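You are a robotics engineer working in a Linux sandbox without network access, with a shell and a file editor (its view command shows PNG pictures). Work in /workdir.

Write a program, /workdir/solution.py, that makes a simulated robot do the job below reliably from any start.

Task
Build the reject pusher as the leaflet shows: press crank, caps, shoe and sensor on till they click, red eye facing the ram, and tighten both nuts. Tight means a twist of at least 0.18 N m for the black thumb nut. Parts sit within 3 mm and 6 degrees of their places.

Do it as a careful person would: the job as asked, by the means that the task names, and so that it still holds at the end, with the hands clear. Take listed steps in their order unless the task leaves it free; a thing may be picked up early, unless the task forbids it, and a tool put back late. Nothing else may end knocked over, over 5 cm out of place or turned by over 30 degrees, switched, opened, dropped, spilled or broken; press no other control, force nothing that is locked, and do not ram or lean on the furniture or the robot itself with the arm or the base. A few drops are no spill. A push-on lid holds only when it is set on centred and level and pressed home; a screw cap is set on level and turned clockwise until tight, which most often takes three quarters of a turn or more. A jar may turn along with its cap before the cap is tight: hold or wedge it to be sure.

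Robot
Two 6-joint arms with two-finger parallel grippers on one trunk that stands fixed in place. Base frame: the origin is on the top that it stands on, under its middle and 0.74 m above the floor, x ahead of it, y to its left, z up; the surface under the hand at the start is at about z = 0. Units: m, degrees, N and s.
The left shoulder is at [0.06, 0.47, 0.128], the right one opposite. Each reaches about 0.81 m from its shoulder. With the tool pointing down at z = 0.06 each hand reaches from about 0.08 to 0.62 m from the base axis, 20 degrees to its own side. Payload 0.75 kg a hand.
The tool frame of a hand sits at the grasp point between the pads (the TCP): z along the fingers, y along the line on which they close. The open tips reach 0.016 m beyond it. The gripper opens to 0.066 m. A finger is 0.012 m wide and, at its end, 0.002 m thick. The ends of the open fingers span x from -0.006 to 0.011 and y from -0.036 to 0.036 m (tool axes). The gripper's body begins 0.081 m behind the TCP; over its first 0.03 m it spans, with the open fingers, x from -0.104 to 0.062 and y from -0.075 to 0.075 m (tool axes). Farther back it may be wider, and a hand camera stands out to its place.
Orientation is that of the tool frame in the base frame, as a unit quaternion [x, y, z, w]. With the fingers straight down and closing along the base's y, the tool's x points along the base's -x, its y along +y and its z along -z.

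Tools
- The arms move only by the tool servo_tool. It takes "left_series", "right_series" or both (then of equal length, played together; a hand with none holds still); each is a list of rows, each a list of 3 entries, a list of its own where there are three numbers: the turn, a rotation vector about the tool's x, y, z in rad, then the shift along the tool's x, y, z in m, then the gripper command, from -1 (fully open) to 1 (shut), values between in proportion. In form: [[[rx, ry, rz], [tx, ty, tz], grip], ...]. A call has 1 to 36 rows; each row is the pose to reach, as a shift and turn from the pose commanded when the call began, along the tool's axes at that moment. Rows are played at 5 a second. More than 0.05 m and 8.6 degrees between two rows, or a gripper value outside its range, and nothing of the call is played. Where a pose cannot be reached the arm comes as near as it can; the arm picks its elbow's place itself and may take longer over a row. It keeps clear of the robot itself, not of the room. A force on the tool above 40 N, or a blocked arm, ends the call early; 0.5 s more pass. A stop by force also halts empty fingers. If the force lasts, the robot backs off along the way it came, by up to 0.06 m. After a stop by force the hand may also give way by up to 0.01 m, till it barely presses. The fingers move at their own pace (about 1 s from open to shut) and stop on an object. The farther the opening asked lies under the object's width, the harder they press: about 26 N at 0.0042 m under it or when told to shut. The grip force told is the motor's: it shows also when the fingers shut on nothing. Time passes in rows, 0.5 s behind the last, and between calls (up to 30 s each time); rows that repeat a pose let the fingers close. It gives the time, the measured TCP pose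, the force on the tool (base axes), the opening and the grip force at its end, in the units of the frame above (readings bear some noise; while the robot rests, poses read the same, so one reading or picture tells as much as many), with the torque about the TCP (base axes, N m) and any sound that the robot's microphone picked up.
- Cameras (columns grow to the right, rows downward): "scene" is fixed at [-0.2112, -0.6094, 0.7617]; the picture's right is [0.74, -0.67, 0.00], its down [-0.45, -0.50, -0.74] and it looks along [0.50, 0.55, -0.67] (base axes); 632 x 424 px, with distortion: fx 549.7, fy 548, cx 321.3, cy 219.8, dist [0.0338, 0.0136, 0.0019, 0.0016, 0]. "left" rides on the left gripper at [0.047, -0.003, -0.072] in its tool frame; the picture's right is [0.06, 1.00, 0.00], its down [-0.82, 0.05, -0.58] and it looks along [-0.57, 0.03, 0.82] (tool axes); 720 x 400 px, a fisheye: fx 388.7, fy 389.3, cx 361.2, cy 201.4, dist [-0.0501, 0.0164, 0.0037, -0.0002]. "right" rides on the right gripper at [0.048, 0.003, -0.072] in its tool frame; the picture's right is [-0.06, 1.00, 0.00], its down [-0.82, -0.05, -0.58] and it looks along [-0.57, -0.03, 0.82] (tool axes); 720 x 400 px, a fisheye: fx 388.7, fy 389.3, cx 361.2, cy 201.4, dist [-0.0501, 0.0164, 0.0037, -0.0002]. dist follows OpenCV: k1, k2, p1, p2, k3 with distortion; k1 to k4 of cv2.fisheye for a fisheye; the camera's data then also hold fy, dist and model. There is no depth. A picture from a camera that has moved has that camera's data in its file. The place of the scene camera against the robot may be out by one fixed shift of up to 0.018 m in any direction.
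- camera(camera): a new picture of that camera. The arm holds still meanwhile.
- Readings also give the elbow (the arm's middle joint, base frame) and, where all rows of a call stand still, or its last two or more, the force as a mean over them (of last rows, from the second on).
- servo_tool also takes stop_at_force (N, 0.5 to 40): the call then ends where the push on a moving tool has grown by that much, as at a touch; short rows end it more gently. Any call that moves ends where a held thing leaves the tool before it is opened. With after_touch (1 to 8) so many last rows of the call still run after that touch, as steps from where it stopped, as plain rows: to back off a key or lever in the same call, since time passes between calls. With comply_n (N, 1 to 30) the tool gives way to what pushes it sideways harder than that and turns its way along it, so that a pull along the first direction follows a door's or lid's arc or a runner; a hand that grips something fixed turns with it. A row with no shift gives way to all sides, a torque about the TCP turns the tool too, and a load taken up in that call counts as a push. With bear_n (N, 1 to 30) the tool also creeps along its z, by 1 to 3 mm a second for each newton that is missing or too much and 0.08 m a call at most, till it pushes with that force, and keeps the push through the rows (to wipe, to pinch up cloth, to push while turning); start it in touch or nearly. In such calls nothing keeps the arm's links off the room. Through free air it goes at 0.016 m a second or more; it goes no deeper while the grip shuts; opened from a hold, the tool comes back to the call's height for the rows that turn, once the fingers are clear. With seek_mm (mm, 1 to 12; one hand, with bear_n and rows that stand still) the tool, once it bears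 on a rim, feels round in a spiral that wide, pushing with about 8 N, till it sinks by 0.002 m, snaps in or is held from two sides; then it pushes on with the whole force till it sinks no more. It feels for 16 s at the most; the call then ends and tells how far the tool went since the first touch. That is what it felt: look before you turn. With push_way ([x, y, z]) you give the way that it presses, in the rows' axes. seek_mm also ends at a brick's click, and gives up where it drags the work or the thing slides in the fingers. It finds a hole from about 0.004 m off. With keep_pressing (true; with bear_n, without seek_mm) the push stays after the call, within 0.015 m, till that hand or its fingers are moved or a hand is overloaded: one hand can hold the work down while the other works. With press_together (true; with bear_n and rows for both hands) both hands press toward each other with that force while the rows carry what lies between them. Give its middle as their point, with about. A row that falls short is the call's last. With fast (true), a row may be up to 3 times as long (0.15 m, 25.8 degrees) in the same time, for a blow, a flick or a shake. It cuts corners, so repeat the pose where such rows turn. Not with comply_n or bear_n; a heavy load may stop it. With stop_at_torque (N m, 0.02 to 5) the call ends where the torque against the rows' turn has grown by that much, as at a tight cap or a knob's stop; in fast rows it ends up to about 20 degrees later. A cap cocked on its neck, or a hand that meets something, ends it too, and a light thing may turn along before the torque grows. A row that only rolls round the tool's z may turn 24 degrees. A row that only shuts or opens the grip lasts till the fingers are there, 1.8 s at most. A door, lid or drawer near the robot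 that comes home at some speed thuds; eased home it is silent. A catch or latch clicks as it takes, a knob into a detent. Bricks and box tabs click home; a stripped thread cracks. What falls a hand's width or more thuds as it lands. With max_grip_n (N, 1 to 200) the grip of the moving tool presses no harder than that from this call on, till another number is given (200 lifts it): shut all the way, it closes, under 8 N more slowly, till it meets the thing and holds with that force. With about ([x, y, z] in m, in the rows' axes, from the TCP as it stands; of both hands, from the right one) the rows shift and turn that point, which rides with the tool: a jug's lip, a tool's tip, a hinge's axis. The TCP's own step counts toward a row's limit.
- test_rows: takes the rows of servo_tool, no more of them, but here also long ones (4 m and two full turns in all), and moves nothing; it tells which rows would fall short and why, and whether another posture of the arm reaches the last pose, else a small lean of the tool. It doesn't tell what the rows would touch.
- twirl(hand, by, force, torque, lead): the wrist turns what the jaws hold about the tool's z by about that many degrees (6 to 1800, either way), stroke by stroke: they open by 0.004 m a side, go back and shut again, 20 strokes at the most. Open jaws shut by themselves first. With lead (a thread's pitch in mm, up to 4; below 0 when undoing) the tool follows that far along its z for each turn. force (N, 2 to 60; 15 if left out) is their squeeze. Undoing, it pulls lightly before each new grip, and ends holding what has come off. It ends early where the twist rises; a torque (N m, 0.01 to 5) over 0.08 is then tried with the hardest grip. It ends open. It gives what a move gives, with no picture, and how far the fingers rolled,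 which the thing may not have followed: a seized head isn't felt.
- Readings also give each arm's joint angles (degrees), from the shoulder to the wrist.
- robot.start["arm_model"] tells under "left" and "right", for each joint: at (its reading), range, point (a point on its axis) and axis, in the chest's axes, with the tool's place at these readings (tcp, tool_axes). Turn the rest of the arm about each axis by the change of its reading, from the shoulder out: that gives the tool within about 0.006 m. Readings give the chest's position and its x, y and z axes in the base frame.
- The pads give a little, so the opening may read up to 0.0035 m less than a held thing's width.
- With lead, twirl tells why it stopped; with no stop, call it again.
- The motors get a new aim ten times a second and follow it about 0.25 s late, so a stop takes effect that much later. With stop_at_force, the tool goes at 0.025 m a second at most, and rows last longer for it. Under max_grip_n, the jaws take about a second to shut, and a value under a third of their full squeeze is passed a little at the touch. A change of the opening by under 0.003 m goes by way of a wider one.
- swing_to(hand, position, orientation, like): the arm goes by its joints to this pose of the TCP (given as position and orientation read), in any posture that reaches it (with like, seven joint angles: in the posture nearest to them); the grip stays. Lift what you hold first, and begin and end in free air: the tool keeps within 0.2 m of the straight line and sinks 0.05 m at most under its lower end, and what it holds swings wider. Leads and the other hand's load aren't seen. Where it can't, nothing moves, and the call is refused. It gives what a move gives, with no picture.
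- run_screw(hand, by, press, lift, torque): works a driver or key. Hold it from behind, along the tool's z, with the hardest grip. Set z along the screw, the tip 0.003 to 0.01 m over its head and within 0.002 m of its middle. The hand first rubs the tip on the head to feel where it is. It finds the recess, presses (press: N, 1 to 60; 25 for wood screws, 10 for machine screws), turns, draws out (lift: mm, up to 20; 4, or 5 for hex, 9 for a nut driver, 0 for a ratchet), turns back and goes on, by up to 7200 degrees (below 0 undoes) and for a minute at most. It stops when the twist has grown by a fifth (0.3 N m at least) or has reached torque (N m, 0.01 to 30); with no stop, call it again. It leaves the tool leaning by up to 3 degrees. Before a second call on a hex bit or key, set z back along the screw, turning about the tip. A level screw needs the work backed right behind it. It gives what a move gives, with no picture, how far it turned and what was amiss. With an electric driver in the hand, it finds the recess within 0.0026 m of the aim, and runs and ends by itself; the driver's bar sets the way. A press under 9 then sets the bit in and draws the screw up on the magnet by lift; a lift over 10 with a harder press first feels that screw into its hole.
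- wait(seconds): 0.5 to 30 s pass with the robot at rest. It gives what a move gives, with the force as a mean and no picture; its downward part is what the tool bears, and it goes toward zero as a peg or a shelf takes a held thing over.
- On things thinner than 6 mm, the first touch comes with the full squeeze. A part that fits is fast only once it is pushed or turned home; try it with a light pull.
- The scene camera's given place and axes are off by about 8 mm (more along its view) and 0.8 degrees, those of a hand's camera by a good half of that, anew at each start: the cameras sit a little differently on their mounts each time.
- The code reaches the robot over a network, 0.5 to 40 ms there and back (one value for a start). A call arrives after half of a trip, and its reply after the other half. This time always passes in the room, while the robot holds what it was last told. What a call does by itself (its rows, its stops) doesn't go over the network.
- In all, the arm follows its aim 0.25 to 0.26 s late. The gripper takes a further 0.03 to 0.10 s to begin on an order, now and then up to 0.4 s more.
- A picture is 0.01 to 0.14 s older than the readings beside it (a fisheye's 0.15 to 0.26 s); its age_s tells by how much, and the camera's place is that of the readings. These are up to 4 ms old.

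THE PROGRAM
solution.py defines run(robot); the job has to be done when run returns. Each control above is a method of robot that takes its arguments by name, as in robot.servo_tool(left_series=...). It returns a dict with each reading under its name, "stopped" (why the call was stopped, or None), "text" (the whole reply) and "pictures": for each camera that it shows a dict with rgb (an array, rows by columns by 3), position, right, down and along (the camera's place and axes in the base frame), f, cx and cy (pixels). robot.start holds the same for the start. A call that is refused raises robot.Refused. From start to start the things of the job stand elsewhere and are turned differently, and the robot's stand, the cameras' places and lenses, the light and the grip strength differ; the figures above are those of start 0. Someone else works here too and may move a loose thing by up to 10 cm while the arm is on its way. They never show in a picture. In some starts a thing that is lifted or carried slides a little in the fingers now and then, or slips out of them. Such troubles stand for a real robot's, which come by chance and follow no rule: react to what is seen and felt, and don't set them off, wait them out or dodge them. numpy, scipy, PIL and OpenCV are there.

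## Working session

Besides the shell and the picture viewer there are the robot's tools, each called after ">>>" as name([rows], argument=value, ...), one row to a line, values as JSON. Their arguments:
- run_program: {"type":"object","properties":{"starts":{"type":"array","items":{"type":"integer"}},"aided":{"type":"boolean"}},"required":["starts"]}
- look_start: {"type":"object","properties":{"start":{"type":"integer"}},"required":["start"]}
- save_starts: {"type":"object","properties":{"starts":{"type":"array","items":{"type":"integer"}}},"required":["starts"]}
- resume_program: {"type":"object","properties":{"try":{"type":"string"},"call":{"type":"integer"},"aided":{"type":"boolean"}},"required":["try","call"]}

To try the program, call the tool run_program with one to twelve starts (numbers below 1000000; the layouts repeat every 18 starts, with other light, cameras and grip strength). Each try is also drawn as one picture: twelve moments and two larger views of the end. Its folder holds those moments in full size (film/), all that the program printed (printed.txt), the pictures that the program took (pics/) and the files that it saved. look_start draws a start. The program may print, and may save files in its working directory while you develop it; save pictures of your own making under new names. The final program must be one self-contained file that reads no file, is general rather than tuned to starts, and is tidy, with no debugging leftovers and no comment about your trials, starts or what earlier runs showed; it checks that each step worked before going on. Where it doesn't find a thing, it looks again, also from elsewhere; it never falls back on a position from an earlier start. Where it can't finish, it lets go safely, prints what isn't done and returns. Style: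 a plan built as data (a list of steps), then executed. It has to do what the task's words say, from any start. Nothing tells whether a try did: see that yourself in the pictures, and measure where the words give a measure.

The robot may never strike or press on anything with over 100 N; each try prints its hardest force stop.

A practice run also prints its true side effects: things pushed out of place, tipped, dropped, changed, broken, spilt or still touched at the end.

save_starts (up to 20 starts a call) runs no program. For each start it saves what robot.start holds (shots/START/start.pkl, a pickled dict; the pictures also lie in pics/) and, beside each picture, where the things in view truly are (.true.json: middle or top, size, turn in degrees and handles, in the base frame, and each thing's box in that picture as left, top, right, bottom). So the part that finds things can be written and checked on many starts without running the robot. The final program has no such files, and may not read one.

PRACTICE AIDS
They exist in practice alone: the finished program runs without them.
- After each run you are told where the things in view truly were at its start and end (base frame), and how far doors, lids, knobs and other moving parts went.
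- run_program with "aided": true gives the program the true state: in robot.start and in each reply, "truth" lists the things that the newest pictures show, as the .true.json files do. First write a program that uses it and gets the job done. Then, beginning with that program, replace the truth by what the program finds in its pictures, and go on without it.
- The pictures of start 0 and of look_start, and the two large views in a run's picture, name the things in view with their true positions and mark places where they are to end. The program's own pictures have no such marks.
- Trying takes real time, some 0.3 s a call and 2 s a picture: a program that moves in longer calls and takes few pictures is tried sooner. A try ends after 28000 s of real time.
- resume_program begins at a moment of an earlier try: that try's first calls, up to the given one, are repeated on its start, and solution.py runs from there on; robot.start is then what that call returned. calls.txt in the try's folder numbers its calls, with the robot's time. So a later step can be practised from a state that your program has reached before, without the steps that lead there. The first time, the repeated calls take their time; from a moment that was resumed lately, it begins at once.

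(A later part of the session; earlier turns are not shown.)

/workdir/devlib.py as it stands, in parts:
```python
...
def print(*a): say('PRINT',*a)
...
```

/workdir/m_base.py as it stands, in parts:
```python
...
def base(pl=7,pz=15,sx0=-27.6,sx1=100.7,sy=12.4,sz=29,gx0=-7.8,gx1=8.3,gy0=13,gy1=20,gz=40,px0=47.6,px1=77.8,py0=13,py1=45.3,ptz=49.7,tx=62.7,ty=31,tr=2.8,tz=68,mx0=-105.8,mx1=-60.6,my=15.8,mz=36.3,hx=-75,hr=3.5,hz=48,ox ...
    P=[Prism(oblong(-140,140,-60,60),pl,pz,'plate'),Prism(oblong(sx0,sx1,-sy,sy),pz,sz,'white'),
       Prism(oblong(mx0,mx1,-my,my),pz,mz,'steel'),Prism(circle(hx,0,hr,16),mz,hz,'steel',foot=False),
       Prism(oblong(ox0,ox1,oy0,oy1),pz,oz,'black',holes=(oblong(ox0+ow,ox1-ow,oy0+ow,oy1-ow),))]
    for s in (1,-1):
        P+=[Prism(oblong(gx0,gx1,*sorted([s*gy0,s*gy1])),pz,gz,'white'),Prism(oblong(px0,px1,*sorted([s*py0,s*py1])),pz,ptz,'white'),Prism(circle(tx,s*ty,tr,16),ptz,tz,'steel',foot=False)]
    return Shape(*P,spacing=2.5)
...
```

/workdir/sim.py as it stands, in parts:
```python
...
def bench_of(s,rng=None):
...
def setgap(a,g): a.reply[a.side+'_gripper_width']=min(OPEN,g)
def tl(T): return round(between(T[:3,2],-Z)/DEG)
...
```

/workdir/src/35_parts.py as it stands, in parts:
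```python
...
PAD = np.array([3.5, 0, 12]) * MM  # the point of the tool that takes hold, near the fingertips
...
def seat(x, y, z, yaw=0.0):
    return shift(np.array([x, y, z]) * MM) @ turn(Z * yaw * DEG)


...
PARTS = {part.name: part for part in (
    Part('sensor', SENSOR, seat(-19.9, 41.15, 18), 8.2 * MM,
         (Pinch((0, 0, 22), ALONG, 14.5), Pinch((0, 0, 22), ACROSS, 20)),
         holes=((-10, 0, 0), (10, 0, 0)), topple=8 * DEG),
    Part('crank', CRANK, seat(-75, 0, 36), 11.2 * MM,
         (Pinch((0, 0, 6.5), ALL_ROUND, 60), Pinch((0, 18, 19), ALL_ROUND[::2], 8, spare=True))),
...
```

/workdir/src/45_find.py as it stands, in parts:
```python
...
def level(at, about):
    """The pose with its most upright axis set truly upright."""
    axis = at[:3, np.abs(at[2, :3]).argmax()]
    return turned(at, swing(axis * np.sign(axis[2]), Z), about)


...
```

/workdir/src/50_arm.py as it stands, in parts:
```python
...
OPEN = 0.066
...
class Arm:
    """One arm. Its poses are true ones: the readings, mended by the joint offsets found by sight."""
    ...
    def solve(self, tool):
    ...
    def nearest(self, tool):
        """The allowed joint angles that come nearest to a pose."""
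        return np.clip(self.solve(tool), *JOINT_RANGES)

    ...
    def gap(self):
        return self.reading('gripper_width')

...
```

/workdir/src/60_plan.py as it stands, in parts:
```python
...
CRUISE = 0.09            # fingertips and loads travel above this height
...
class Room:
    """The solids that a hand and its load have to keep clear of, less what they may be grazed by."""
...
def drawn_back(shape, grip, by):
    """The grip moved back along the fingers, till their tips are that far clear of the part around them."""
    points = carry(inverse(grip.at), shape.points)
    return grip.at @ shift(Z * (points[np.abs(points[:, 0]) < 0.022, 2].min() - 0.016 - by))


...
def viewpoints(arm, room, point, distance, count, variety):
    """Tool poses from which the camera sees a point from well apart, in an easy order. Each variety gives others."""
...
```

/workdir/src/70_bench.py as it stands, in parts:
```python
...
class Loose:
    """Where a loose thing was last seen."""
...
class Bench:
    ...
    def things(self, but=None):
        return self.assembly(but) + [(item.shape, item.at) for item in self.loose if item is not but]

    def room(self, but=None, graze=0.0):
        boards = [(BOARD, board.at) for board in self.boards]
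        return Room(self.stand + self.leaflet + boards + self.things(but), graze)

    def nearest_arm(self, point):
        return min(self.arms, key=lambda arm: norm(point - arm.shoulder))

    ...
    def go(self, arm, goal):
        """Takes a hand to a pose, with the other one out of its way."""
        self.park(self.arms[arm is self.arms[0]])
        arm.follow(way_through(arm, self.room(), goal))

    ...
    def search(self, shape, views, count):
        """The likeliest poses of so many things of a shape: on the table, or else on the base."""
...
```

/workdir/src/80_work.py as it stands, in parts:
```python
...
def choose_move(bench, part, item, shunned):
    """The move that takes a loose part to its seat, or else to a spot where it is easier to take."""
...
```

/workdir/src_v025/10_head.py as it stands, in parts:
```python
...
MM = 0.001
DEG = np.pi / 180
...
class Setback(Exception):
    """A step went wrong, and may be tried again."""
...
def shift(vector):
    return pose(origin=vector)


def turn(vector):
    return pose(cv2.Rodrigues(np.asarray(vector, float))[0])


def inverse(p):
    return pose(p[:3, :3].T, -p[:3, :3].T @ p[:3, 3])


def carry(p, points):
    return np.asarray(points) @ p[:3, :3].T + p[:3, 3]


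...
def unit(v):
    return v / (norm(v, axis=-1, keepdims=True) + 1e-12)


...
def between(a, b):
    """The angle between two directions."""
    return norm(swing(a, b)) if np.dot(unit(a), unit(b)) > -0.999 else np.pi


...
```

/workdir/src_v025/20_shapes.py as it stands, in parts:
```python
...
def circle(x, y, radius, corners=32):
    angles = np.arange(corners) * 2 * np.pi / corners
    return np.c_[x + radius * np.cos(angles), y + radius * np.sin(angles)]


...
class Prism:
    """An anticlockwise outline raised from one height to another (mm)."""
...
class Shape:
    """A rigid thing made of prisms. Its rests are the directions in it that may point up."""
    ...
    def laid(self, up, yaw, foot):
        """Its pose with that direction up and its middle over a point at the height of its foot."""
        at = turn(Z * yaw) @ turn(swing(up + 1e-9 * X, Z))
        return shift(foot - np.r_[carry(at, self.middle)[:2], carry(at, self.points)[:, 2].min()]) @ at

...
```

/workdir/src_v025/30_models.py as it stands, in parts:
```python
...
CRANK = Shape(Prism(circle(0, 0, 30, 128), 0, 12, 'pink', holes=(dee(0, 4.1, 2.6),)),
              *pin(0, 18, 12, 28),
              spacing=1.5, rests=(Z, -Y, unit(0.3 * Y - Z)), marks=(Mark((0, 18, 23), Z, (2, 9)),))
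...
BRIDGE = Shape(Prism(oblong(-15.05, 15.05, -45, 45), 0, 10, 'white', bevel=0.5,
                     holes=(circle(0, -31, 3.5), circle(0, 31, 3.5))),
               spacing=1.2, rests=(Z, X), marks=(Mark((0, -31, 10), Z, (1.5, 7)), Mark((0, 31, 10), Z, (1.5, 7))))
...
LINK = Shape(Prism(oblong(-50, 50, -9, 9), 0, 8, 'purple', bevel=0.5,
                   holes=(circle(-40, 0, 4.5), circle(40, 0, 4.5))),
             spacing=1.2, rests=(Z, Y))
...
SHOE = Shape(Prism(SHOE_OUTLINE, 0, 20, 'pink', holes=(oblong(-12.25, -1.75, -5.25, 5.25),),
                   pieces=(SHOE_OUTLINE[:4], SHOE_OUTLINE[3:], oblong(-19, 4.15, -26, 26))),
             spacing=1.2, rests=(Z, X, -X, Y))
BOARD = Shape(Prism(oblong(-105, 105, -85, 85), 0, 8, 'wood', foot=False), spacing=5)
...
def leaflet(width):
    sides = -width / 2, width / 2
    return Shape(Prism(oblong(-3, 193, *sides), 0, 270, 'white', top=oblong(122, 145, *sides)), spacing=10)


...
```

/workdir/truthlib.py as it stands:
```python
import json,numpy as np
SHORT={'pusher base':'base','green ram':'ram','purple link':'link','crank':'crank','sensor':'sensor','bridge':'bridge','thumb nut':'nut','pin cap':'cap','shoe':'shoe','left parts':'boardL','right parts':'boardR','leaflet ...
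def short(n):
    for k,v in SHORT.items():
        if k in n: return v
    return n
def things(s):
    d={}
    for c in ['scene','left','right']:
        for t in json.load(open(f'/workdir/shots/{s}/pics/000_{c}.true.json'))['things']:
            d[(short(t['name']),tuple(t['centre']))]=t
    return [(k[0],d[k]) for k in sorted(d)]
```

```bash
cd /workdir && cat exp7.py; ls runs/027*; cat runs/027*/printed.txt | head -40
```

```text
def run(robot):
    a=Arm(robot,'right')
    for az in (0,30,60):
      a.reset(shift(a.shoulder*[1,1,0])@turn(Z*az*DEG)@shift([.26,0,.1])@DOWN)
      for gap in (.036,.066):
       for z in (.008,):
        out=[]
        for tilt in (0,15,30,37,45,53,60):
          best=None
          for r in np.arange(.17,.06,-.005):
            T=shift(a.shoulder*[1,1,0])@turn(Z*az*DEG)@shift([r,0,z])@turn(Y*tilt*DEG)@DOWN@shift(-PAD)
            t=robot.test_rows(**a.series([untwist(inverse(a.forward(a.command))@T)],grip_for(gap)))['text']
            if 'every row' not in t: break
            best=r
          out.append(f"{tilt}:{best and round(best*1000)}{'b' if 'body' in t else 'x'}")
        print(az,gap,*out)
calls.txt
film
film.png
pics
printed.txt
solution.py
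0 0.036 0:135b 15:120b 30:110b 37:105b 45:100b 53:95b 60:90b
0 0.066 0:135b 15:120b 30:110b 37:105b 45:100b 53:95b 60:90b
30 0.036 0:130b 15:115b 30:110b 37:105b 45:100b 53:95b 60:90b
30 0.066 0:130b 15:115b 30:110b 37:105b 45:100b 53:95b 60:90b
60 0.036 0:135b 15:120b 30:110b 37:105b 45:105b 53:100b 60:95b
60 0.066 0:135b 15:120b 30:110b 37:105b 45:105b 53:100b 60:95b
```

```bash
cd /workdir && ls -d runs/02[0-9]* | wc -l; grep -H "PRINT" runs/02[0-9]*/log.txt | sed -E 's/runs\///; s/\/log.txt:\[[0-9]+\|[0-9]+s\|p[0-9]+\] PRINT//; s/; the commanded pose.*//' | cut -c1-110 | uniq -c | awk '{$1=$1};1' | head -70
```

```text
58
1 020_start1 second nut: the fingers did not get round the part
1 020_start1 link: it does not sit in its place
1 020_start1 ram cap: it does not sit in its place
1 020_start1 shoe: the right arm fell short
1 020_start15 ram: the right arm has no free way
1 020_start16 second nut: it fell off its stud
1 020_start16 link: it would not go on
1 020_start16 crank cap: it did not click
1 020_start16 ram cap: the base is not where it was seen
1 020_start16 shoe: the base is not where it was seen
1 020_start5 crank cap: the right arm has no free way
1 020_start5 ram cap: it does not sit in its place
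1 020_start6 first nut: it fell off its stud
1 020_start6 second nut: the base is not where it was seen
1 020_start6 crank cap: the fingers did not get round the part
1 020_start6 ram cap: it does not sit in its place
1 020_start9 sensor: it did not click
1 020_start9 link: it does not sit in its place
1 020_start9 crank cap: no hand can get at it
1 020_start9 ram cap: it could not be set upright within reach
2 022_start0 ram: it does not sit right
1 022_start0 first nut: stopped in row 9 (right hand): the torque grew by the amount asked
1 022_start0 second nut: the base is not where it was seen
2 022_start0 link: it would not go on
1 022_start0 ram cap: the right arm fell short
1 022_start4 ram: it does not sit right
1 022_start4 first nut: stopped in row 10 (right hand): the arm was blocked
1 022_start4 first nut: stopped in row 4 (right hand): the held thing left the tool
1 022_start4 first nut: the base is not where it was seen
1 022_start4 Not done: first nut, second nut, link, crank cap, ram cap, shoe
4 023_start1 shoe: the right arm fell short
1 023_start1 Not done: shoe
1 023_start12 crank: no hand can get at it
1 023_start12 bridge: it is not where it was seen
1 023_start12 bridge: it was not found
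2 023_start12 bridge: it is not where it was seen
1 023_start12 Not done: bridge, first nut, second nut, link, crank cap, ram cap, shoe
1 023_start15 first nut: it has moved
1 023_start15 first nut: it is not where it was seen
1 023_start15 first nut: stopped in row 2 (right hand): the held thing left the tool
1 023_start15 second nut: the base is not where it was seen
1 023_start3 ram: stopped in row 7 (left hand): the held thing left the tool
1 023_start3 bridge: it does not sit right
4 023_start3 first nut: it is not where it was seen
1 023_start3 Not done: first nut, second nut, link, crank cap, ram cap, shoe
1 023_start4 ram: it has moved
1 023_start4 ram: it is not where it was seen
1 023_start5 second nut: the base is not where it was seen
1 023_start6 first nut: the base is not where it was seen
1 023_start6 crank cap: it has moved
1 023_start6 crank cap: it is not where it was seen
1 023_start9 second nut: the base is not where it was seen
1 023_start9 crank cap: the fingers did not get round it
1 024_start1 sensor: it popped loose
1 024_start12 first nut: it has moved
1 024_start12 first nut: it is not where it was seen
1 024_start17 crank: it is not where it was seen
1 024_start3 crank: it is not where it was seen
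1 024_start7 crank cap: it popped loose
1 024_start8 crank: it would not go on
1 024_start8 crank cap: it popped loose
1 025_start36 ram cap: the right arm fell short
1 025_start40 crank: it has moved
1 025_start40 crank: it is not where it was seen
5 025_start41 first nut: it could not be set upright within reach
1 025_start41 Not done: first nut, second nut, link, crank cap, ram cap, shoe
1 025_start42 crank: stopped in row 6 (left hand): the held thing left the tool
1 025_start42 second nut: it has moved
1 025_start42 second nut: it is not where it was seen
1 025_start45 sensor: it did not click
```

```bash
cd /workdir && grep -H "PRINT" runs/02[5-9]*/log.txt | sed -E 's/runs\///; s/\/log.txt:\[[0-9]+\|[0-9]+s\|p[0-9]+\] PRINT//; s/; the commanded pose.*//' | cut -c1-90 | uniq -c | awk '{$1=$1};1' | tail -n +9 | head -40; ls -d runs/02[3-8]* | sed 's/runs\///' | tr '\n' ' '
```

```text
1 025_start45 sensor: it did not click
1 025_start45 crank cap: the right arm fell short
1 025_start51 ram: it is not where it was seen
5 025_start52 ram cap: the fingers did not get round it
1 025_start52 Not done: ram cap, shoe
1 026_start37 first nut: it has moved
1 026_start37 first nut: it is not where it was seen
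6 026_start39 crank cap: the right arm fell short
1 026_start39 Not done: crank cap, ram cap, shoe
1 026_start48 bridge: stopped in row 11 (right hand): the held thing left the tool
1 026_start49 bridge: stopped in row 6 (right hand): the held thing left the tool
1 026_start50 shoe: stopped in row 3 (right hand): the force on the tool passed its limit at
1 026_start70 second nut: it has moved
5 026_start70 second nut: it is not where it was seen
1 026_start70 Not done: second nut, link, crank cap, ram cap, shoe
1 028_start56 ram: it cannot be made out in the hand
1 028_start56 ram: stopped in row 2 (left hand): the held thing left the tool
1 028_start66 bridge: it cannot be made out in the hand
1 028_start66 bridge: stopped in row 1 (right hand): the held thing left the tool
023_start1 023_start12 023_start15 023_start3 023_start4 023_start5 023_start6 023_start9 024_start1 024_start12 024_start13 024_start14 024_start16 024_start17 024_start2 024_start3 024_start7 024_start8 025_start36 025_start40 025_start41 025_start42 025_start44 025_start45 025_start46 025_start47 025_start51 025_start52 026_start37 026_start38 026_start39 026_start43 026_start48 026_start49 026_start50 026_start53 026_start59 026_start70 027_start0 028_start54 028_start55 028_start56 028_start57 028_start58 028_start60 028_start61 028_start62 028_start63 028_start66 
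```

```bash
cd /workdir && cat > mover.py <<'E'
import glob,re,numpy as np
for d in sorted(glob.glob('runs/0[2-9][0-9]*/log.txt')):
    if int(d[5:8])<23: continue
    L=open(d).read().split('\n'); last=None; flag=False
    for l in L:
        if m:=re.search(r'identify (\w+) (\S+) marks \S+ tilt (\S+) yaw (\S+) \[(.*?)\] foot (\S+)',l):
            if float(m[2])>.4:
                p=np.array(m[5].split(),float)
                if flag and last and last[0]==m[1]: print(d[5:-8],flag,m[1],last[1],'->',p,'d',round(np.linalg.norm((p-last[1])[:2])),'tilt',last[2],m[3],'yaw',last[3],m[4])
                last=(m[1],p,m[3],m[4]); flag=False
        if 'it has moved' in l: flag='moved'
        if 'PRINT' in l and 'left the tool' in l: flag='drop'
E
python mover.py
```

```text
023_start15 moved NUT [  61.8 -263.9    7.1] -> [  75.8 -329.7    7.2] d 67 tilt 0 0 yaw -74 -165
023_start15 drop NUT [ 134.5 -125.1    7.1] -> [ 303.8 -466.3    7.1] d 381 tilt 0 0 yaw 78 -21
023_start3 drop RAM [ 88.4 202.   24.8] -> [ 90.5 203.5  24.6] d 3 tilt 5 5 yaw -169 -159
023_start4 moved RAM [372.7 270.2  17.8] -> [418.1 297.2  17.1] d 53 tilt 0 0 yaw -43 -43
023_start6 moved CAP [ 330.9 -329.7   14.4] -> [ 302.2 -283.8   14.4] d 54 tilt 2 3 yaw -30 -83
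024_start12 moved NUT [83.4 74.4  7.5] -> [119.3 112.7   7.5] d 52 tilt 0 0 yaw -152 -17
025_start40 moved CRANK [258.9 434.8  17.7] -> [337.2 468.4  13.2] d 85 tilt 1 0 yaw -107 -106
025_start42 drop CRANK [273.7 464.6  14.7] -> [271.1 462.4  15.2] d 3 tilt 0 0 yaw -116 -118
025_start42 moved NUT [ 262.3 -339.9   15.7] -> [ 272.9 -286.5   15.8] d 54 tilt 0 0 yaw -89 -63
026_start37 moved NUT [ 376.2 -214.     8.6] -> [ 371.7 -283.     9.1] d 69 tilt 0 0 yaw 113 -121
026_start48 drop BRIDGE [ 172.9 -374.6    5.7] -> [ 193.  -345.6   14. ] d 35 tilt 0 0 yaw -88 -2
026_start49 drop BRIDGE [  73.  -192.3    4.7] -> [  70.3 -192.3    5.6] d 3 tilt 2 0 yaw -141 42
028_start56 drop RAM [383.2 313.5  17.8] -> [388.9 317.6  18.2] d 7 tilt 0 0 yaw -82 -88
028_start66 drop BRIDGE [ 172.9 -374.4    4.8] -> [ 174.5 -383.9    5.6] d 10 tilt 0 0 yaw -88 86
```

```bash
cd /workdir && cat > sim2.py <<'E'
# Monte Carlo: part moved 5-10 cm (mode m) or dropped on its way in a random rest (mode d); does the planner cope?
from sim import *
def shy(a,tools,gap):
    for T in tools:
        p=carry(T,PAD); d=(p-a.shoulder)[:2]; r=norm(d)
        tilt=np.degrees(np.arcsin(np.clip(-T[:2,2]@d/r,-1,1)))
        if p[2]<.15 and r<(np.interp(tilt,[-30,0,15,30,37,45,53,60],[170,133,118,110,105,102,97,92])+4)*MM: return True
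    return False
Arm.shies=shy
def chain(b,part,item):
    line=''
    for k in range(6):
        mid=carry(item.at,part.shape.middle); a=b.nearest_arm(mid); V=viewpoints(a,b.room(),mid,.135+.6*part.shape.radius,3,0)
        for v in V: b.go(a,v)
        R=[unit(mid-(v@a.mount)[:3,3]) for v in V]; spread=max([between(p,q) for p in R for q in R],default=0)/DEG
        if spread<30: line+=f' (v{len(V)} {spread:.0f})'
        m=choose_move(b,part,item,()); a=m.arm
        line+=f' {a.side[0].upper()}{tl(item.at@m.grip.at)}'
        b.go(a,item.at@drawn_back(part.shape,m.grip,.025)); b.loose.remove(item); a.load=(part.shape,inverse(m.grip.at)); setgap(a,m.grip.width); a.joints=a.nearest(shift(.024*Z)@item.at@m.grip.at)
        b.go(a,shift(Z*(.022 if m.seat is None else max(CRUISE-part.seat[2,3],part.entry+.02)))@m.target@m.grip.at)
        a.load=None; a.joints=a.nearest(shift(Z*.03*(m.seat is not None))@m.target@drawn_back(part.shape,m.grip,.018)); setgap(a,OPEN)
        if m.seat is not None: return line
        item=Loose(part.shape,None); at=level(m.target,carry(m.target,part.shape.middle)); item.at=shift(-Z*carry(at,part.shape.points)[:,2].min())@at; b.loose.append(item)
    raise Setback('too many'+line)
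COL=Shape(Prism(circle(0,0,78,16),0,120,'black'),spacing=10)
import copy
CACHE={}
def case(n,mode):
    rng=np.random.default_rng(n); s=int(rng.integers(18)); k=int(rng.integers(10))
    if s not in CACHE: CACHE[s]=bench_of(s)
    b=copy.copy(CACHE[s]); b.loose=[Loose(i.shape,i.at) for i in b.loose]
    for a in b.arms: a.joints=a.solve(a.home); a.load=None; setgap(a,OPEN)
    for j,part in enumerate(PARTS.values()):
        goal=(b.base@part.seat)[:3,3]; item=min((i for i in b.loose if i.shape is part.shape),key=lambda i:norm(i.at[:3,3]-goal))
        if j==k: break
        b.loose.remove(item); b.mounted+=(part.name,)
    real=Room([b.stand[0]]+[(COL,at) for _,at in b.stand[1:]]+b.leaflet+b.things(item)); boards=Room([(BOARD,x.at) for x in b.boards])
    sh=part.shape; mid=carry(item.at,sh.middle); low=carry(item.at,sh.points)[:,2].min()
    for _ in range(200):
        if mode=='m':
            at=shift(carry(turn(Z*rng.uniform(0,7)),X*rng.uniform(.05,.1)))@level(item.at,mid)
        else:
            f=rng.uniform()*(rng.uniform()<.6); p=(mid*(1-f)+goal*f+rng.normal(0,.015+.03*(f>0),3))*[1,1,0]
            rests=[u for u in sh.rests if abs(u[2])>.99 or abs(u[2])<.01]+([-Z] if sh in(BRIDGE,LINK,SHOE) else [])
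            up=rests[rng.integers(len(rests))]; up=Z if up[2]<-.99 and sh in(BRIDGE,LINK,SHOE) else up
            if sh is CRANK and up[2]<.5: up=sh.rests[2]
            at=sh.laid(up,rng.uniform(0,7),p)
        P=carry(at,sh.points); at=shift(-Z*P[:,2].min())@at
        on=any((BOARD.gap(carry(inverse(x.at),P*[1,1,0]+.004*Z))<0).all() for x in b.boards)
        if mode=='m' and on!=(low>.005): continue
        at=shift(Z*.008*on)@at
        if real.gap(sh,shift(.004*Z)@at)>.0035 and boards.gap(sh,shift(.001*Z)@at)>0: break
    else: return None
    item.at=at
    return b,part,item,s
if __name__=='__main__':
  ok=bad=0
  for n in eval(sys.argv[2]):
    if not (c:=case(n,sys.argv[1])): continue
    b,part,item,s=c; p=carry(item.at,part.shape.middle); t0=time.time()
    tag=f'{n} L{s} {part.name} at {(p*1000).round().astype(int)} tilt {between(item.at[:3,2],Z)/DEG:.0f} r{min(norm((p-a.shoulder)[:2]) for a in b.arms)*1000:.0f} base{(carry(inverse(b.base),p)[:2]*1000).round().astype(int)} leaf{-carry(inverse(b.leaflet[0][1]),p)[0]*1000:.0f}'
    try: line=chain(b,part,item); ok+=1; print('ok',tag,line,f'{time.time()-t0:.0f}s',flush=True)
    except Setback as e: bad+=1; print('ERR',tag,e,f'{time.time()-t0:.0f}s',flush=True)
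  print('total',ok,bad)
E
export OMP_NUM_THREADS=1 OPENBLAS_NUM_THREADS=1; (timeout 560 python sim2.py m 'range(400)' > v/m.txt 2>&1 &  timeout 560 python sim2.py d 'range(400)' > v/d.txt 2>&1; wait); grep -c ^ok v/m.txt v/d.txt; grep -v ^ok v/m.txt | cut -c1-140 | head -30; echo; grep -v ^ok v/d.txt | cut -c1-140 | head -40
```

```text
v/m.txt:399
v/d.txt:176
ERR 161 L17 first nut at [ 116 -378    8] tilt 0 r108 base[ 420 -156] leaf326 no hand can get at it 1s
total 399 1

ERR 0 L15 link at [295 226  17] tilt 90 r339 base[-242   32] leaf174 no hand can get at it 0s
ERR 3 L14 sensor at [297 377  16] tilt 180 r255 base[-385   94] leaf52 no hand can get at it 0s
ERR 6 L8 second nut at [ 230 -212   16] tilt 180 r309 base[196 -33] leaf187 no hand can get at it 0s
ERR 8 L12 bridge at [ 147 -380   15] tilt 90 r126 base[-261 -326] leaf165 no hand can get at it 0s
ERR 9 L7 ram cap at [ 191 -313   14] tilt 180 r205 base[302 -21] leaf167 no hand can get at it 0s
ERR 11 L2 crank at [275 489   9] tilt 163 r216 base[-467   45] leaf153 no hand can get at it 0s
ERR 16 L9 second nut at [ 203 -422    8] tilt 180 r151 base[-282 -359] leaf307 no hand can get at it 0s
ERR 18 L16 bridge at [ 225 -136   15] tilt 90 r373 base[-105  -98] leaf186 no hand can get at it 0s
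ERR 19 L10 first nut at [ 294 -325   16] tilt 180 r276 base[351  64] leaf83 no hand can get at it 0s
ERR 22 L13 bridge at [  62 -217   15] tilt 90 r253 base[ 234 -215] leaf308 no hand can get at it 0s
ERR 23 L0 link at [182 162   9] tilt 90 r331 base[-132  -82] leaf218 no hand can get at it 0s
ERR 25 L9 crank at [394 256   9] tilt 163 r397 base[255  95] leaf-10 no hand can get at it 0s
ERR 26 L15 first nut at [ 184 -160    8] tilt 180 r334 base[144 -79] leaf230 no hand can get at it 0s
ERR 33 L15 first nut at [  59 -287    8] tilt 180 r183 base[ 271 -204] leaf336 no hand can get at it 0s
ERR 34 L1 sensor at [238 348  24] tilt 180 r216 base[-350   31] leaf255 no hand can get at it 0s
ERR 35 L1 bridge at [363  44  15] tilt 90 r523 base[-39 139] leaf94 no hand can get at it 0s
ERR 36 L6 crank at [260 482   9] tilt 163 r201 base[-444  -43] leaf112 no hand can get at it 0s
ERR 37 L2 crank cap at [105  -8   6] tilt 180 r464 base[  20 -152] leaf315 no hand can get at it 0s
ERR 39 L17 second nut at [ 205 -250   16] tilt 180 r263 base[292 -67] leaf237 no hand can get at it 0s
ERR 40 L10 crank cap at [ 372 -204    6] tilt 180 r410 base[220 123] leaf22 no hand can get at it 0s
ERR 42 L1 crank cap at [ 189 -219   14] tilt 180 r282 base[214 -48] leaf234 no hand can get at it 0s
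ERR 43 L9 link at [232 189   9] tilt 90 r330 base[ 84 131] leaf161 no hand can get at it 0s
ERR 47 L1 crank cap at [137 -55   6] tilt 180 r422 base[ 48 -92] leaf306 no hand can get at it 0s
ERR 49 L0 bridge at [140 -49  15] tilt 90 r428 base[  78 -132] leaf289 no hand can get at it 0s
ERR 52 L17 link at [298 281  17] tilt 90 r304 base[-239   26] leaf144 no hand can get at it 0s
ERR 55 L17 ram cap at [ 307 -152   14] tilt 180 r402 base[194  35] leaf135 no hand can get at it 0s
ERR 57 L1 link at [260 240  17] tilt 90 r305 base[-241   46] leaf220 no hand can get at it 0s
ERR 65 L3 sensor at [198 221  24] tilt 180 r284 base[-237  -15] leaf146 no hand can get at it 0s
ERR 67 L14 first nut at [ 307 -230   16] tilt 180 r344 base[211 -23] leaf179 no hand can get at it 0s
ERR 69 L0 second nut at [ 318 -445    8] tilt 180 r259 base[479  32] leaf168 no hand can get at it 0s
ERR 70 L11 bridge at [ 307 -278   23] tilt 90 r313 base[302   8] leaf98 no hand can get at it 0s
ERR 78 L13 first nut at [ 271 -211   16] tilt 180 r334 base[228  -6] leaf103 no hand can get at it 0s
ERR 86 L17 link at [360 231   9] tilt 90 r383 base[-189   88] leaf83 no hand can get at it 0s
ERR 90 L11 bridge at [ 234 -321   23] tilt 90 r229 base[338 -70] leaf165 no hand can get at it 0s
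ERR 102 L7 crank at [147 316  17] tilt 163 r177 base[-327  -65] leaf243 no hand can get at it 0s
ERR 103 L9 bridge at [276 -87  15] tilt 90 r440 base[ -34 -123] leaf171 no hand can get at it 0s
ERR 105 L5 link at [331 264  17] tilt 90 r340 base[-226   82] leaf94 no hand can get at it 0s
ERR 109 L9 second nut at [ 205 -400    8] tilt 180 r161 base[-268 -342] leaf300 no hand can get at it 0s
ERR 112 L3 crank at [179 319  17] tilt 163 r193 base[-335  -34] leaf144 no hand can get at it 0s
ERR 113 L5 sensor at [ 69 176  16] tilt 180 r294 base[-175 -190] leaf357 no hand can get at it 0s
```

```bash
cd /workdir && grep -n "LEANS =" src*/35_parts.py; grep -n "STEEPEST" src_v020/*.py src_v025/*.py | head; grep -v ^ok v/d.txt | awk '{for(i=1;i<=NF;i++) if($i=="tilt") t=$(i+1); for(i=1;i<=NF;i++) if($i=="at"){n=$(i-1);break}; print n,t}' | sort | uniq -c; grep ^ok v/d.txt | awk '{for(i=1;i<=NF;i++) if($i=="tilt") t=$(i+1); for(i=1;i<=NF;i++) if($i=="at"){n=$(i-1);break}; print n,t}' | sort | uniq -c; tail -3 v/d.txt; cat src/20_shapes.py | sed -n 60,130p
```

```text
src/35_parts.py:5:LEANS = [0] + [side * lean for lean in (15, 30, 37, 45, 53, 60, 75, 90) for side in (-1, 1)]
src_v020/35_parts.py:5:LEANS = [0] + [side * lean for lean in (15, 30, 37, 45, 53, 60, 75, 90) for side in (-1, 1)]
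src_v025/35_parts.py:5:LEANS = [0] + [side * lean for lean in (15, 30, 37, 45, 53, 60, 75, 90) for side in (-1, 1)]
src_v025/60_plan.py:5:STEEPEST = 56 * DEG      # the most that a hand may tilt near the table
src_v025/60_plan.py:61:    return (np.arccos(min(-tool[2, 2], 1)) / (25 * DEG)) ** 2 if -tool[2, 2] > np.cos(STEEPEST) else np.inf
src_v025/60_plan.py:119:    if between(up, back) - tip > STEEPEST:
      8 bridge 90
     10 cap 180
      9 crank 163
     13 link 90
     20 nut 180
      6 sensor 180
      5 sensor 90
      2 shoe 90
     10 bridge 0
     24 cap 0
     20 cap 90
      7 crank 0
     18 link 0
     20 nut 0
     13 nut 90
      5 ram 0
     14 ram 90
      4 sensor 0
      9 sensor 90
     12 shoe 0
     20 shoe 90
ok 246 L12 ram at [350 491  18] tilt 0 r291 base[327 347] leaf194  L0 0s
ok 247 L5 crank cap at [ 381 -143    6] tilt 0 r458 base[185  76] leaf44  R30 2s
ok 248 L9 link at [201 172   4] tilt 0 r330 base[ 48 134] leaf196  L0 0s
            if self.foot:
                add(lower[k - 1], lower[k], normals[k - 1], -Z)
        for hole in self.holes:
            lower, upper = ring(hole, self.low), ring(hole, self.high)
            for k in range(len(hole)):
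                if self.crown:
                    add(upper[k - 1], upper[k], Z, Z)
                if self.foot:
                    add(lower[k], lower[k - 1], -Z, -Z)
        return np.array(rows)

    def hulls(self):
        """Each convex piece as planes (normal, distance)."""
        for piece in self.pieces or [self.outline]:
            lower, _, normals = self.walls(piece, max(1, len(piece) // 16))
            walls = np.c_[normals, np.sum(lower * normals, 1) * MM]
            yield np.vstack([walls, [0, 0, 1, self.high * MM], [0, 0, -1, -self.low * MM]])


@dataclass
class Mark:
    """A round patch unlike the face near it, which tells how a part lies (mm)."""
    centre: tuple
    normal: np.ndarray
    radii: tuple               # of a circle on the patch and of one on the face
    beside: tuple = (0, 0, 0)  # how far from the patch the second circle is centred


class Shape:
    """A rigid thing made of prisms. Its rests are the directions in it that may point up."""

    def __init__(self, *prisms, spacing=2.0, marks=(), rests=(Z,)):
        self.prisms, self.marks, self.rests = prisms, marks, rests
        self.paint = prisms[0].paint
        rows = [prism.edges(spacing) for prism in prisms]
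        self.paints = np.concatenate([[p.paint] * len(r) for p, r in zip(prisms, rows)])
        self.owners = np.concatenate([[k] * len(r) for k, r in enumerate(rows)])
        rows = np.vstack(rows)
        self.points, self.ways, self.first, self.second = np.split(rows[:, :12], 4, 1)
        self.rounded = rows[:, 12] > 0
        self.rims = np.all(self.first == self.second, 1)
        square = np.abs(np.sum(self.first * self.second, 1)) < 0.1
        self.bevels = np.array([prism.bevel * MM for prism in prisms])[self.owners] * square
        hulls = [hull for prism in prisms for hull in prism.hulls()]
        self.planes = np.vstack(hulls)
        self.starts = np.cumsum([0] + [len(hull) for hull in hulls[:-1]])
        self.least, self.most = self.points.min(0), self.points.max(0)
        self.middle = (self.least + self.most) / 2
        self.radius = norm(self.points - self.middle, axis=1).max()

    def laid(self, up, yaw, foot):
        """Its pose with that direction up and its middle over a point at the height of its foot."""
        at = turn(Z * yaw) @ turn(swing(up + 1e-9 * X, Z))
        return shift(foot - np.r_[carry(at, self.middle)[:2], carry(at, self.points)[:, 2].min()]) @ at

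    def hides(self, eye, points):
        """Which points lie behind the shape as seen from the eye (all in its own frame)."""
        rays = points - eye
        room = self.planes[:, 3] - 0.1 * MM - self.planes[:, :3] @ eye
        rate = rays @ self.planes[:, :3].T + 1e-12
        at = room / rate
        enter = np.maximum.reduceat(np.where(rate < 0, at, 0), self.starts, 1)
        leave = np.minimum.reduceat(np.where(rate > 0, at, np.inf), self.starts, 1)
        return np.any((enter < leave) & (enter < 1), 1)

    def gap(self, points):
        """About how far the points lie outside the shape (in its own frame)."""
        outside = points @ self.planes[:, :3].T - self.planes[:, 3]
        return np.maximum.reduceat(outside, self.starts, 1).min(1)
```

```bash
cd /workdir && for f in $(grep -l "left the tool" runs/0*/log.txt); do echo "== $f"; grep -vE "refit|head pan|every row|fall short" $f | grep -B3 -m1 "left the tool" | sed -E 's/ +/ /g' | cut -c1-150; done 2>/dev/null | head -60; grep -A4 "left the tool" runs/023_start15/log.txt | grep stock | cut -c1-200; grep -E "ERR.*(sensor.*tilt 90|shoe)" v/d.txt
```

```text
== runs/017_start0/log.txt
[460|836s|p91] roll -121 False [243.3 -30.3 82.2] [3.6, 7.8, 0.1] 0.43 0.0229
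[461|837s|p91] roll -115 False [243.7 -30.8 82.3] [-1.7, -4.5, -4.0] 0.14 0.0218
[462|838s|p91] roll -111 False [244.8 -31.2 82.6] [1.8, 2.3, -0.6] 0.12 0.0211
[463|839s|p91] ~ stopped in row 5 (right hand): the held thing left the tool; the commanded pose is now the measured one
== runs/022_start4/log.txt
[407|722s|p102] ~ stopped in row 10 (right hand): the arm was blocked; the commanded pose is now the measured one
[407|722s|p102] PRINT first nut: stopped in row 10 (right hand): the arm was blocked; the commanded pose is now the measured one
[407|722s|p102] free_hands
[408|724s|p102] ~ stopped in row 4 (right hand): the held thing left the tool; the commanded pose is now the measured one
== runs/023_start15/log.txt
[444|887s|p136] lowered; left [-0.3 -0.8 8.7] F [0.4, -0.6, 12.2]
[450|895s|p137] push 3 z 81.1 [-1.5, -0.7, 10.4]
[451|899s|p137] roll 320 to 159 [295.9 -77.9 80. ] [-1.6, -2.1, 8.4] 0.02 0.0231
[455|906s|p138] ~ stopped in row 2 (right hand): the held thing left the tool; the commanded pose is now the measured one
== runs/023_start3/log.txt
[151|326s|p55] identify RAM 0.95 marks 0.92 tilt 5 yaw -169 [ 88.4 202. 24.8] foot 1.4 3
[151|326s|p55] pick left w24 open44 lean0 cost0.0 q [-81.8 -3.4 135.5 6.3 47.1 83.2] -> seat [-73.1 42.5 58.8 -0.4 78.8 17.1]
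[160|340s|p58] held [-0.1 -0.3 -0.3 -0.4 0. 0. ] gap 0.023 21.4
[161|342s|p58] PRINT ram: stopped in row 7 (left hand): the held thing left the tool; the commanded pose is now the measured one
== runs/025_start42/log.txt
[158|361s|p53] STEP crank cpu 57 rss 221 07:55:02
[165|382s|p56] identify CRANK 0.94 marks 0.86 tilt 0 yaw -116 [273.7 464.6 14.7] foot 0.7 3
[167|382s|p56] pick left w60 open66 lean0 cost0.0 q [ -2.4 -10.3 146.1 0. 44.2 83.9] -> seat [-54.7 22.7 92.3 -0.1 65.3 6.4]
[174|398s|p58] ~ stopped in row 6 (left hand): the held thing left the tool; the commanded pose is now the measured one
== runs/026_start48/log.txt
[321|414s|p66] shied 20 left 4
[321|414s|p66] pick right w30 open50 lean30 cost0.8 q [ 24.1 -0.1 142.3 11.8 66.5 14.6] -> seat [ 57.7 36.9 71.2 30.3 59.7 106.9]
[331|433s|p69] held [ 0. 0.2 -0.1 0.3 -0.1 -0.4] gap 0.0288 32.8
[332|435s|p69] ~ stopped in row 11 (right hand): the held thing left the tool; the commanded pose is now the measured one
== runs/026_start49/log.txt
[241|464s|p69] STEP bridge cpu 61 rss 220 08:38:42
[249|491s|p72] identify BRIDGE 0.87 marks 0.97 tilt 2 yaw -141 [ 73. -192.3 4.7] foot -0.8 3
[249|491s|p72] pick right w30 open50 lean0 cost0.0 q [ 86.9 1.6 132.4 1.7 46.9 -43.6] -> seat [62.8 28.4 80.6 0.1 71.2 63.3]
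[257|506s|p74] ~ stopped in row 6 (right hand): the held thing left the tool; the commanded pose is now the measured one
== runs/028_start56/log.txt
[275|335s|p54] pick left w24 open44 lean0 cost0.0 q [ -21.2 10. 119.7 0. 50.3 -119.6] -> seat [ -67.8 36.1 70.5 0.1 73.5 -161.3]
[286|351s|p57] PRINT ram: it cannot be made out in the hand
[286|351s|p57] free_hands
[287|352s|p57] ~ stopped in row 2 (left hand): the held thing left the tool; the commanded pose is now the measured one
== runs/028_start66/log.txt
[419|443s|p68] pick right w30 open50 lean30 cost0.8 q [ 24.2 0. 142.3 11.9 66.2 14.6] -> seat [ 57.7 36.9 71.2 30.3 59.7 107.2]
[430|464s|p71] PRINT bridge: it cannot be made out in the hand
[430|464s|p71] free_hands
[431|464s|p71] ~ stopped in row 1 (right hand): the held thing left the tool; the commanded pose is now the measured one
ERR 149 L5 sensor at [132 137   7] tilt 90 r341 base[-127 -132] leaf293 no hand can get at it 50s
ERR 150 L9 sensor at [203 380  15] tilt 90 r169 base[166 305] leaf153 no hand can get at it 0s
ERR 164 L10 sensor at [ 79 161   7] tilt 90 r310 base[-100 -217] leaf356 no hand can get at it 46s
ERR 191 L1 shoe at [ 137 -351   19] tilt 90 r142 base[ 343 -107] leaf270 no hand can get at it 0s
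ERR 195 L4 sensor at [188 274  15] tilt 90 r234 base[-291  -64] leaf287 no hand can get at it 31s
ERR 215 L15 shoe at [ 238 -446   26] tilt 90 r180 base[430 -25] leaf137 no hand can get at it 0s
ERR 242 L13 sensor at [132  23   7] tilt 90 r453 base[  -6 -145] leaf280 no hand can get at it 43s
```

```bash
cd /workdir && grep -hE " r(9|1[0-3])[0-9] " v/m.txt | cut -c1-130; grep -c "(v" v/m.txt; grep "(v" v/m.txt | head; cat ed.py; cp -r src src_v028
```

```text
ok 16 L9 second nut at [ 170 -404    8] tilt 0 r128 base[-300 -326] leaf336  R30 L0 5s
ok 29 L16 sensor at [149 409  16] tilt 0 r108 base[415  81] leaf261  L45 R0 1s
ok 36 L6 crank at [175 498  14] tilt 0 r118 base[-460 -128] leaf193  L30 1s
ok 45 L16 second nut at [ 169 -506    8] tilt 0 r115 base[-479 -114] leaf241  R37 L0 2s
ok 88 L9 ram at [ 97 352  18] tilt 0 r124 base[ 62 341] leaf263  L30 1s
ok 99 L17 second nut at [ 196 -460    8] tilt 0 r136 base[502 -76] leaf246  R15 R0 3s
ok 103 L9 bridge at [ 164 -423    5] tilt 0 r114 base[-315 -338] leaf345  R37 L0 2s
ERR 161 L17 first nut at [ 116 -378    8] tilt 0 r108 base[ 420 -156] leaf326 no hand can get at it 1s
ok 223 L6 ram cap at [ 139 -378    6] tilt 0 r121 base[ 416 -164] leaf380  R30 1s
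ok 346 L9 ram at [ 57 335  18] tilt 0 r135 base[ 20 350] leaf305  L30 0s
ok 350 L6 ram cap at [ 143 -399    6] tilt 0 r109 base[ 437 -160] leaf380  R37 L0 2s
ok 361 L12 bridge at [ 187 -445    5] tilt 0 r130 base[-256 -403] leaf109  R30 0s
ok 393 L12 bridge at [  92 -360    5] tilt 0 r114 base[-300 -283] leaf223  R37 L0 2s
0
def sub(f,a,b):
    import glob
    f=glob.glob(f'/workdir/src/{f}*.py')[0] if f[0].isdigit() else f
    s=open(f).read(); assert s.count(a)==1,(f,s.count(a),a[:60]); open(f,'w').write(s.replace(a,b))
def cut(f,a,b,new):
    """replace from the start of a up to (not including) b"""
    import glob
    f=glob.glob(f'/workdir/src/{f}*.py')[0] if f[0].isdigit() else f
    s=open(f).read(); i=s.index(a); j=s.index(b,i+1) if b else len(s); open(f,'w').write(s[:i]+new+s[j:])
```

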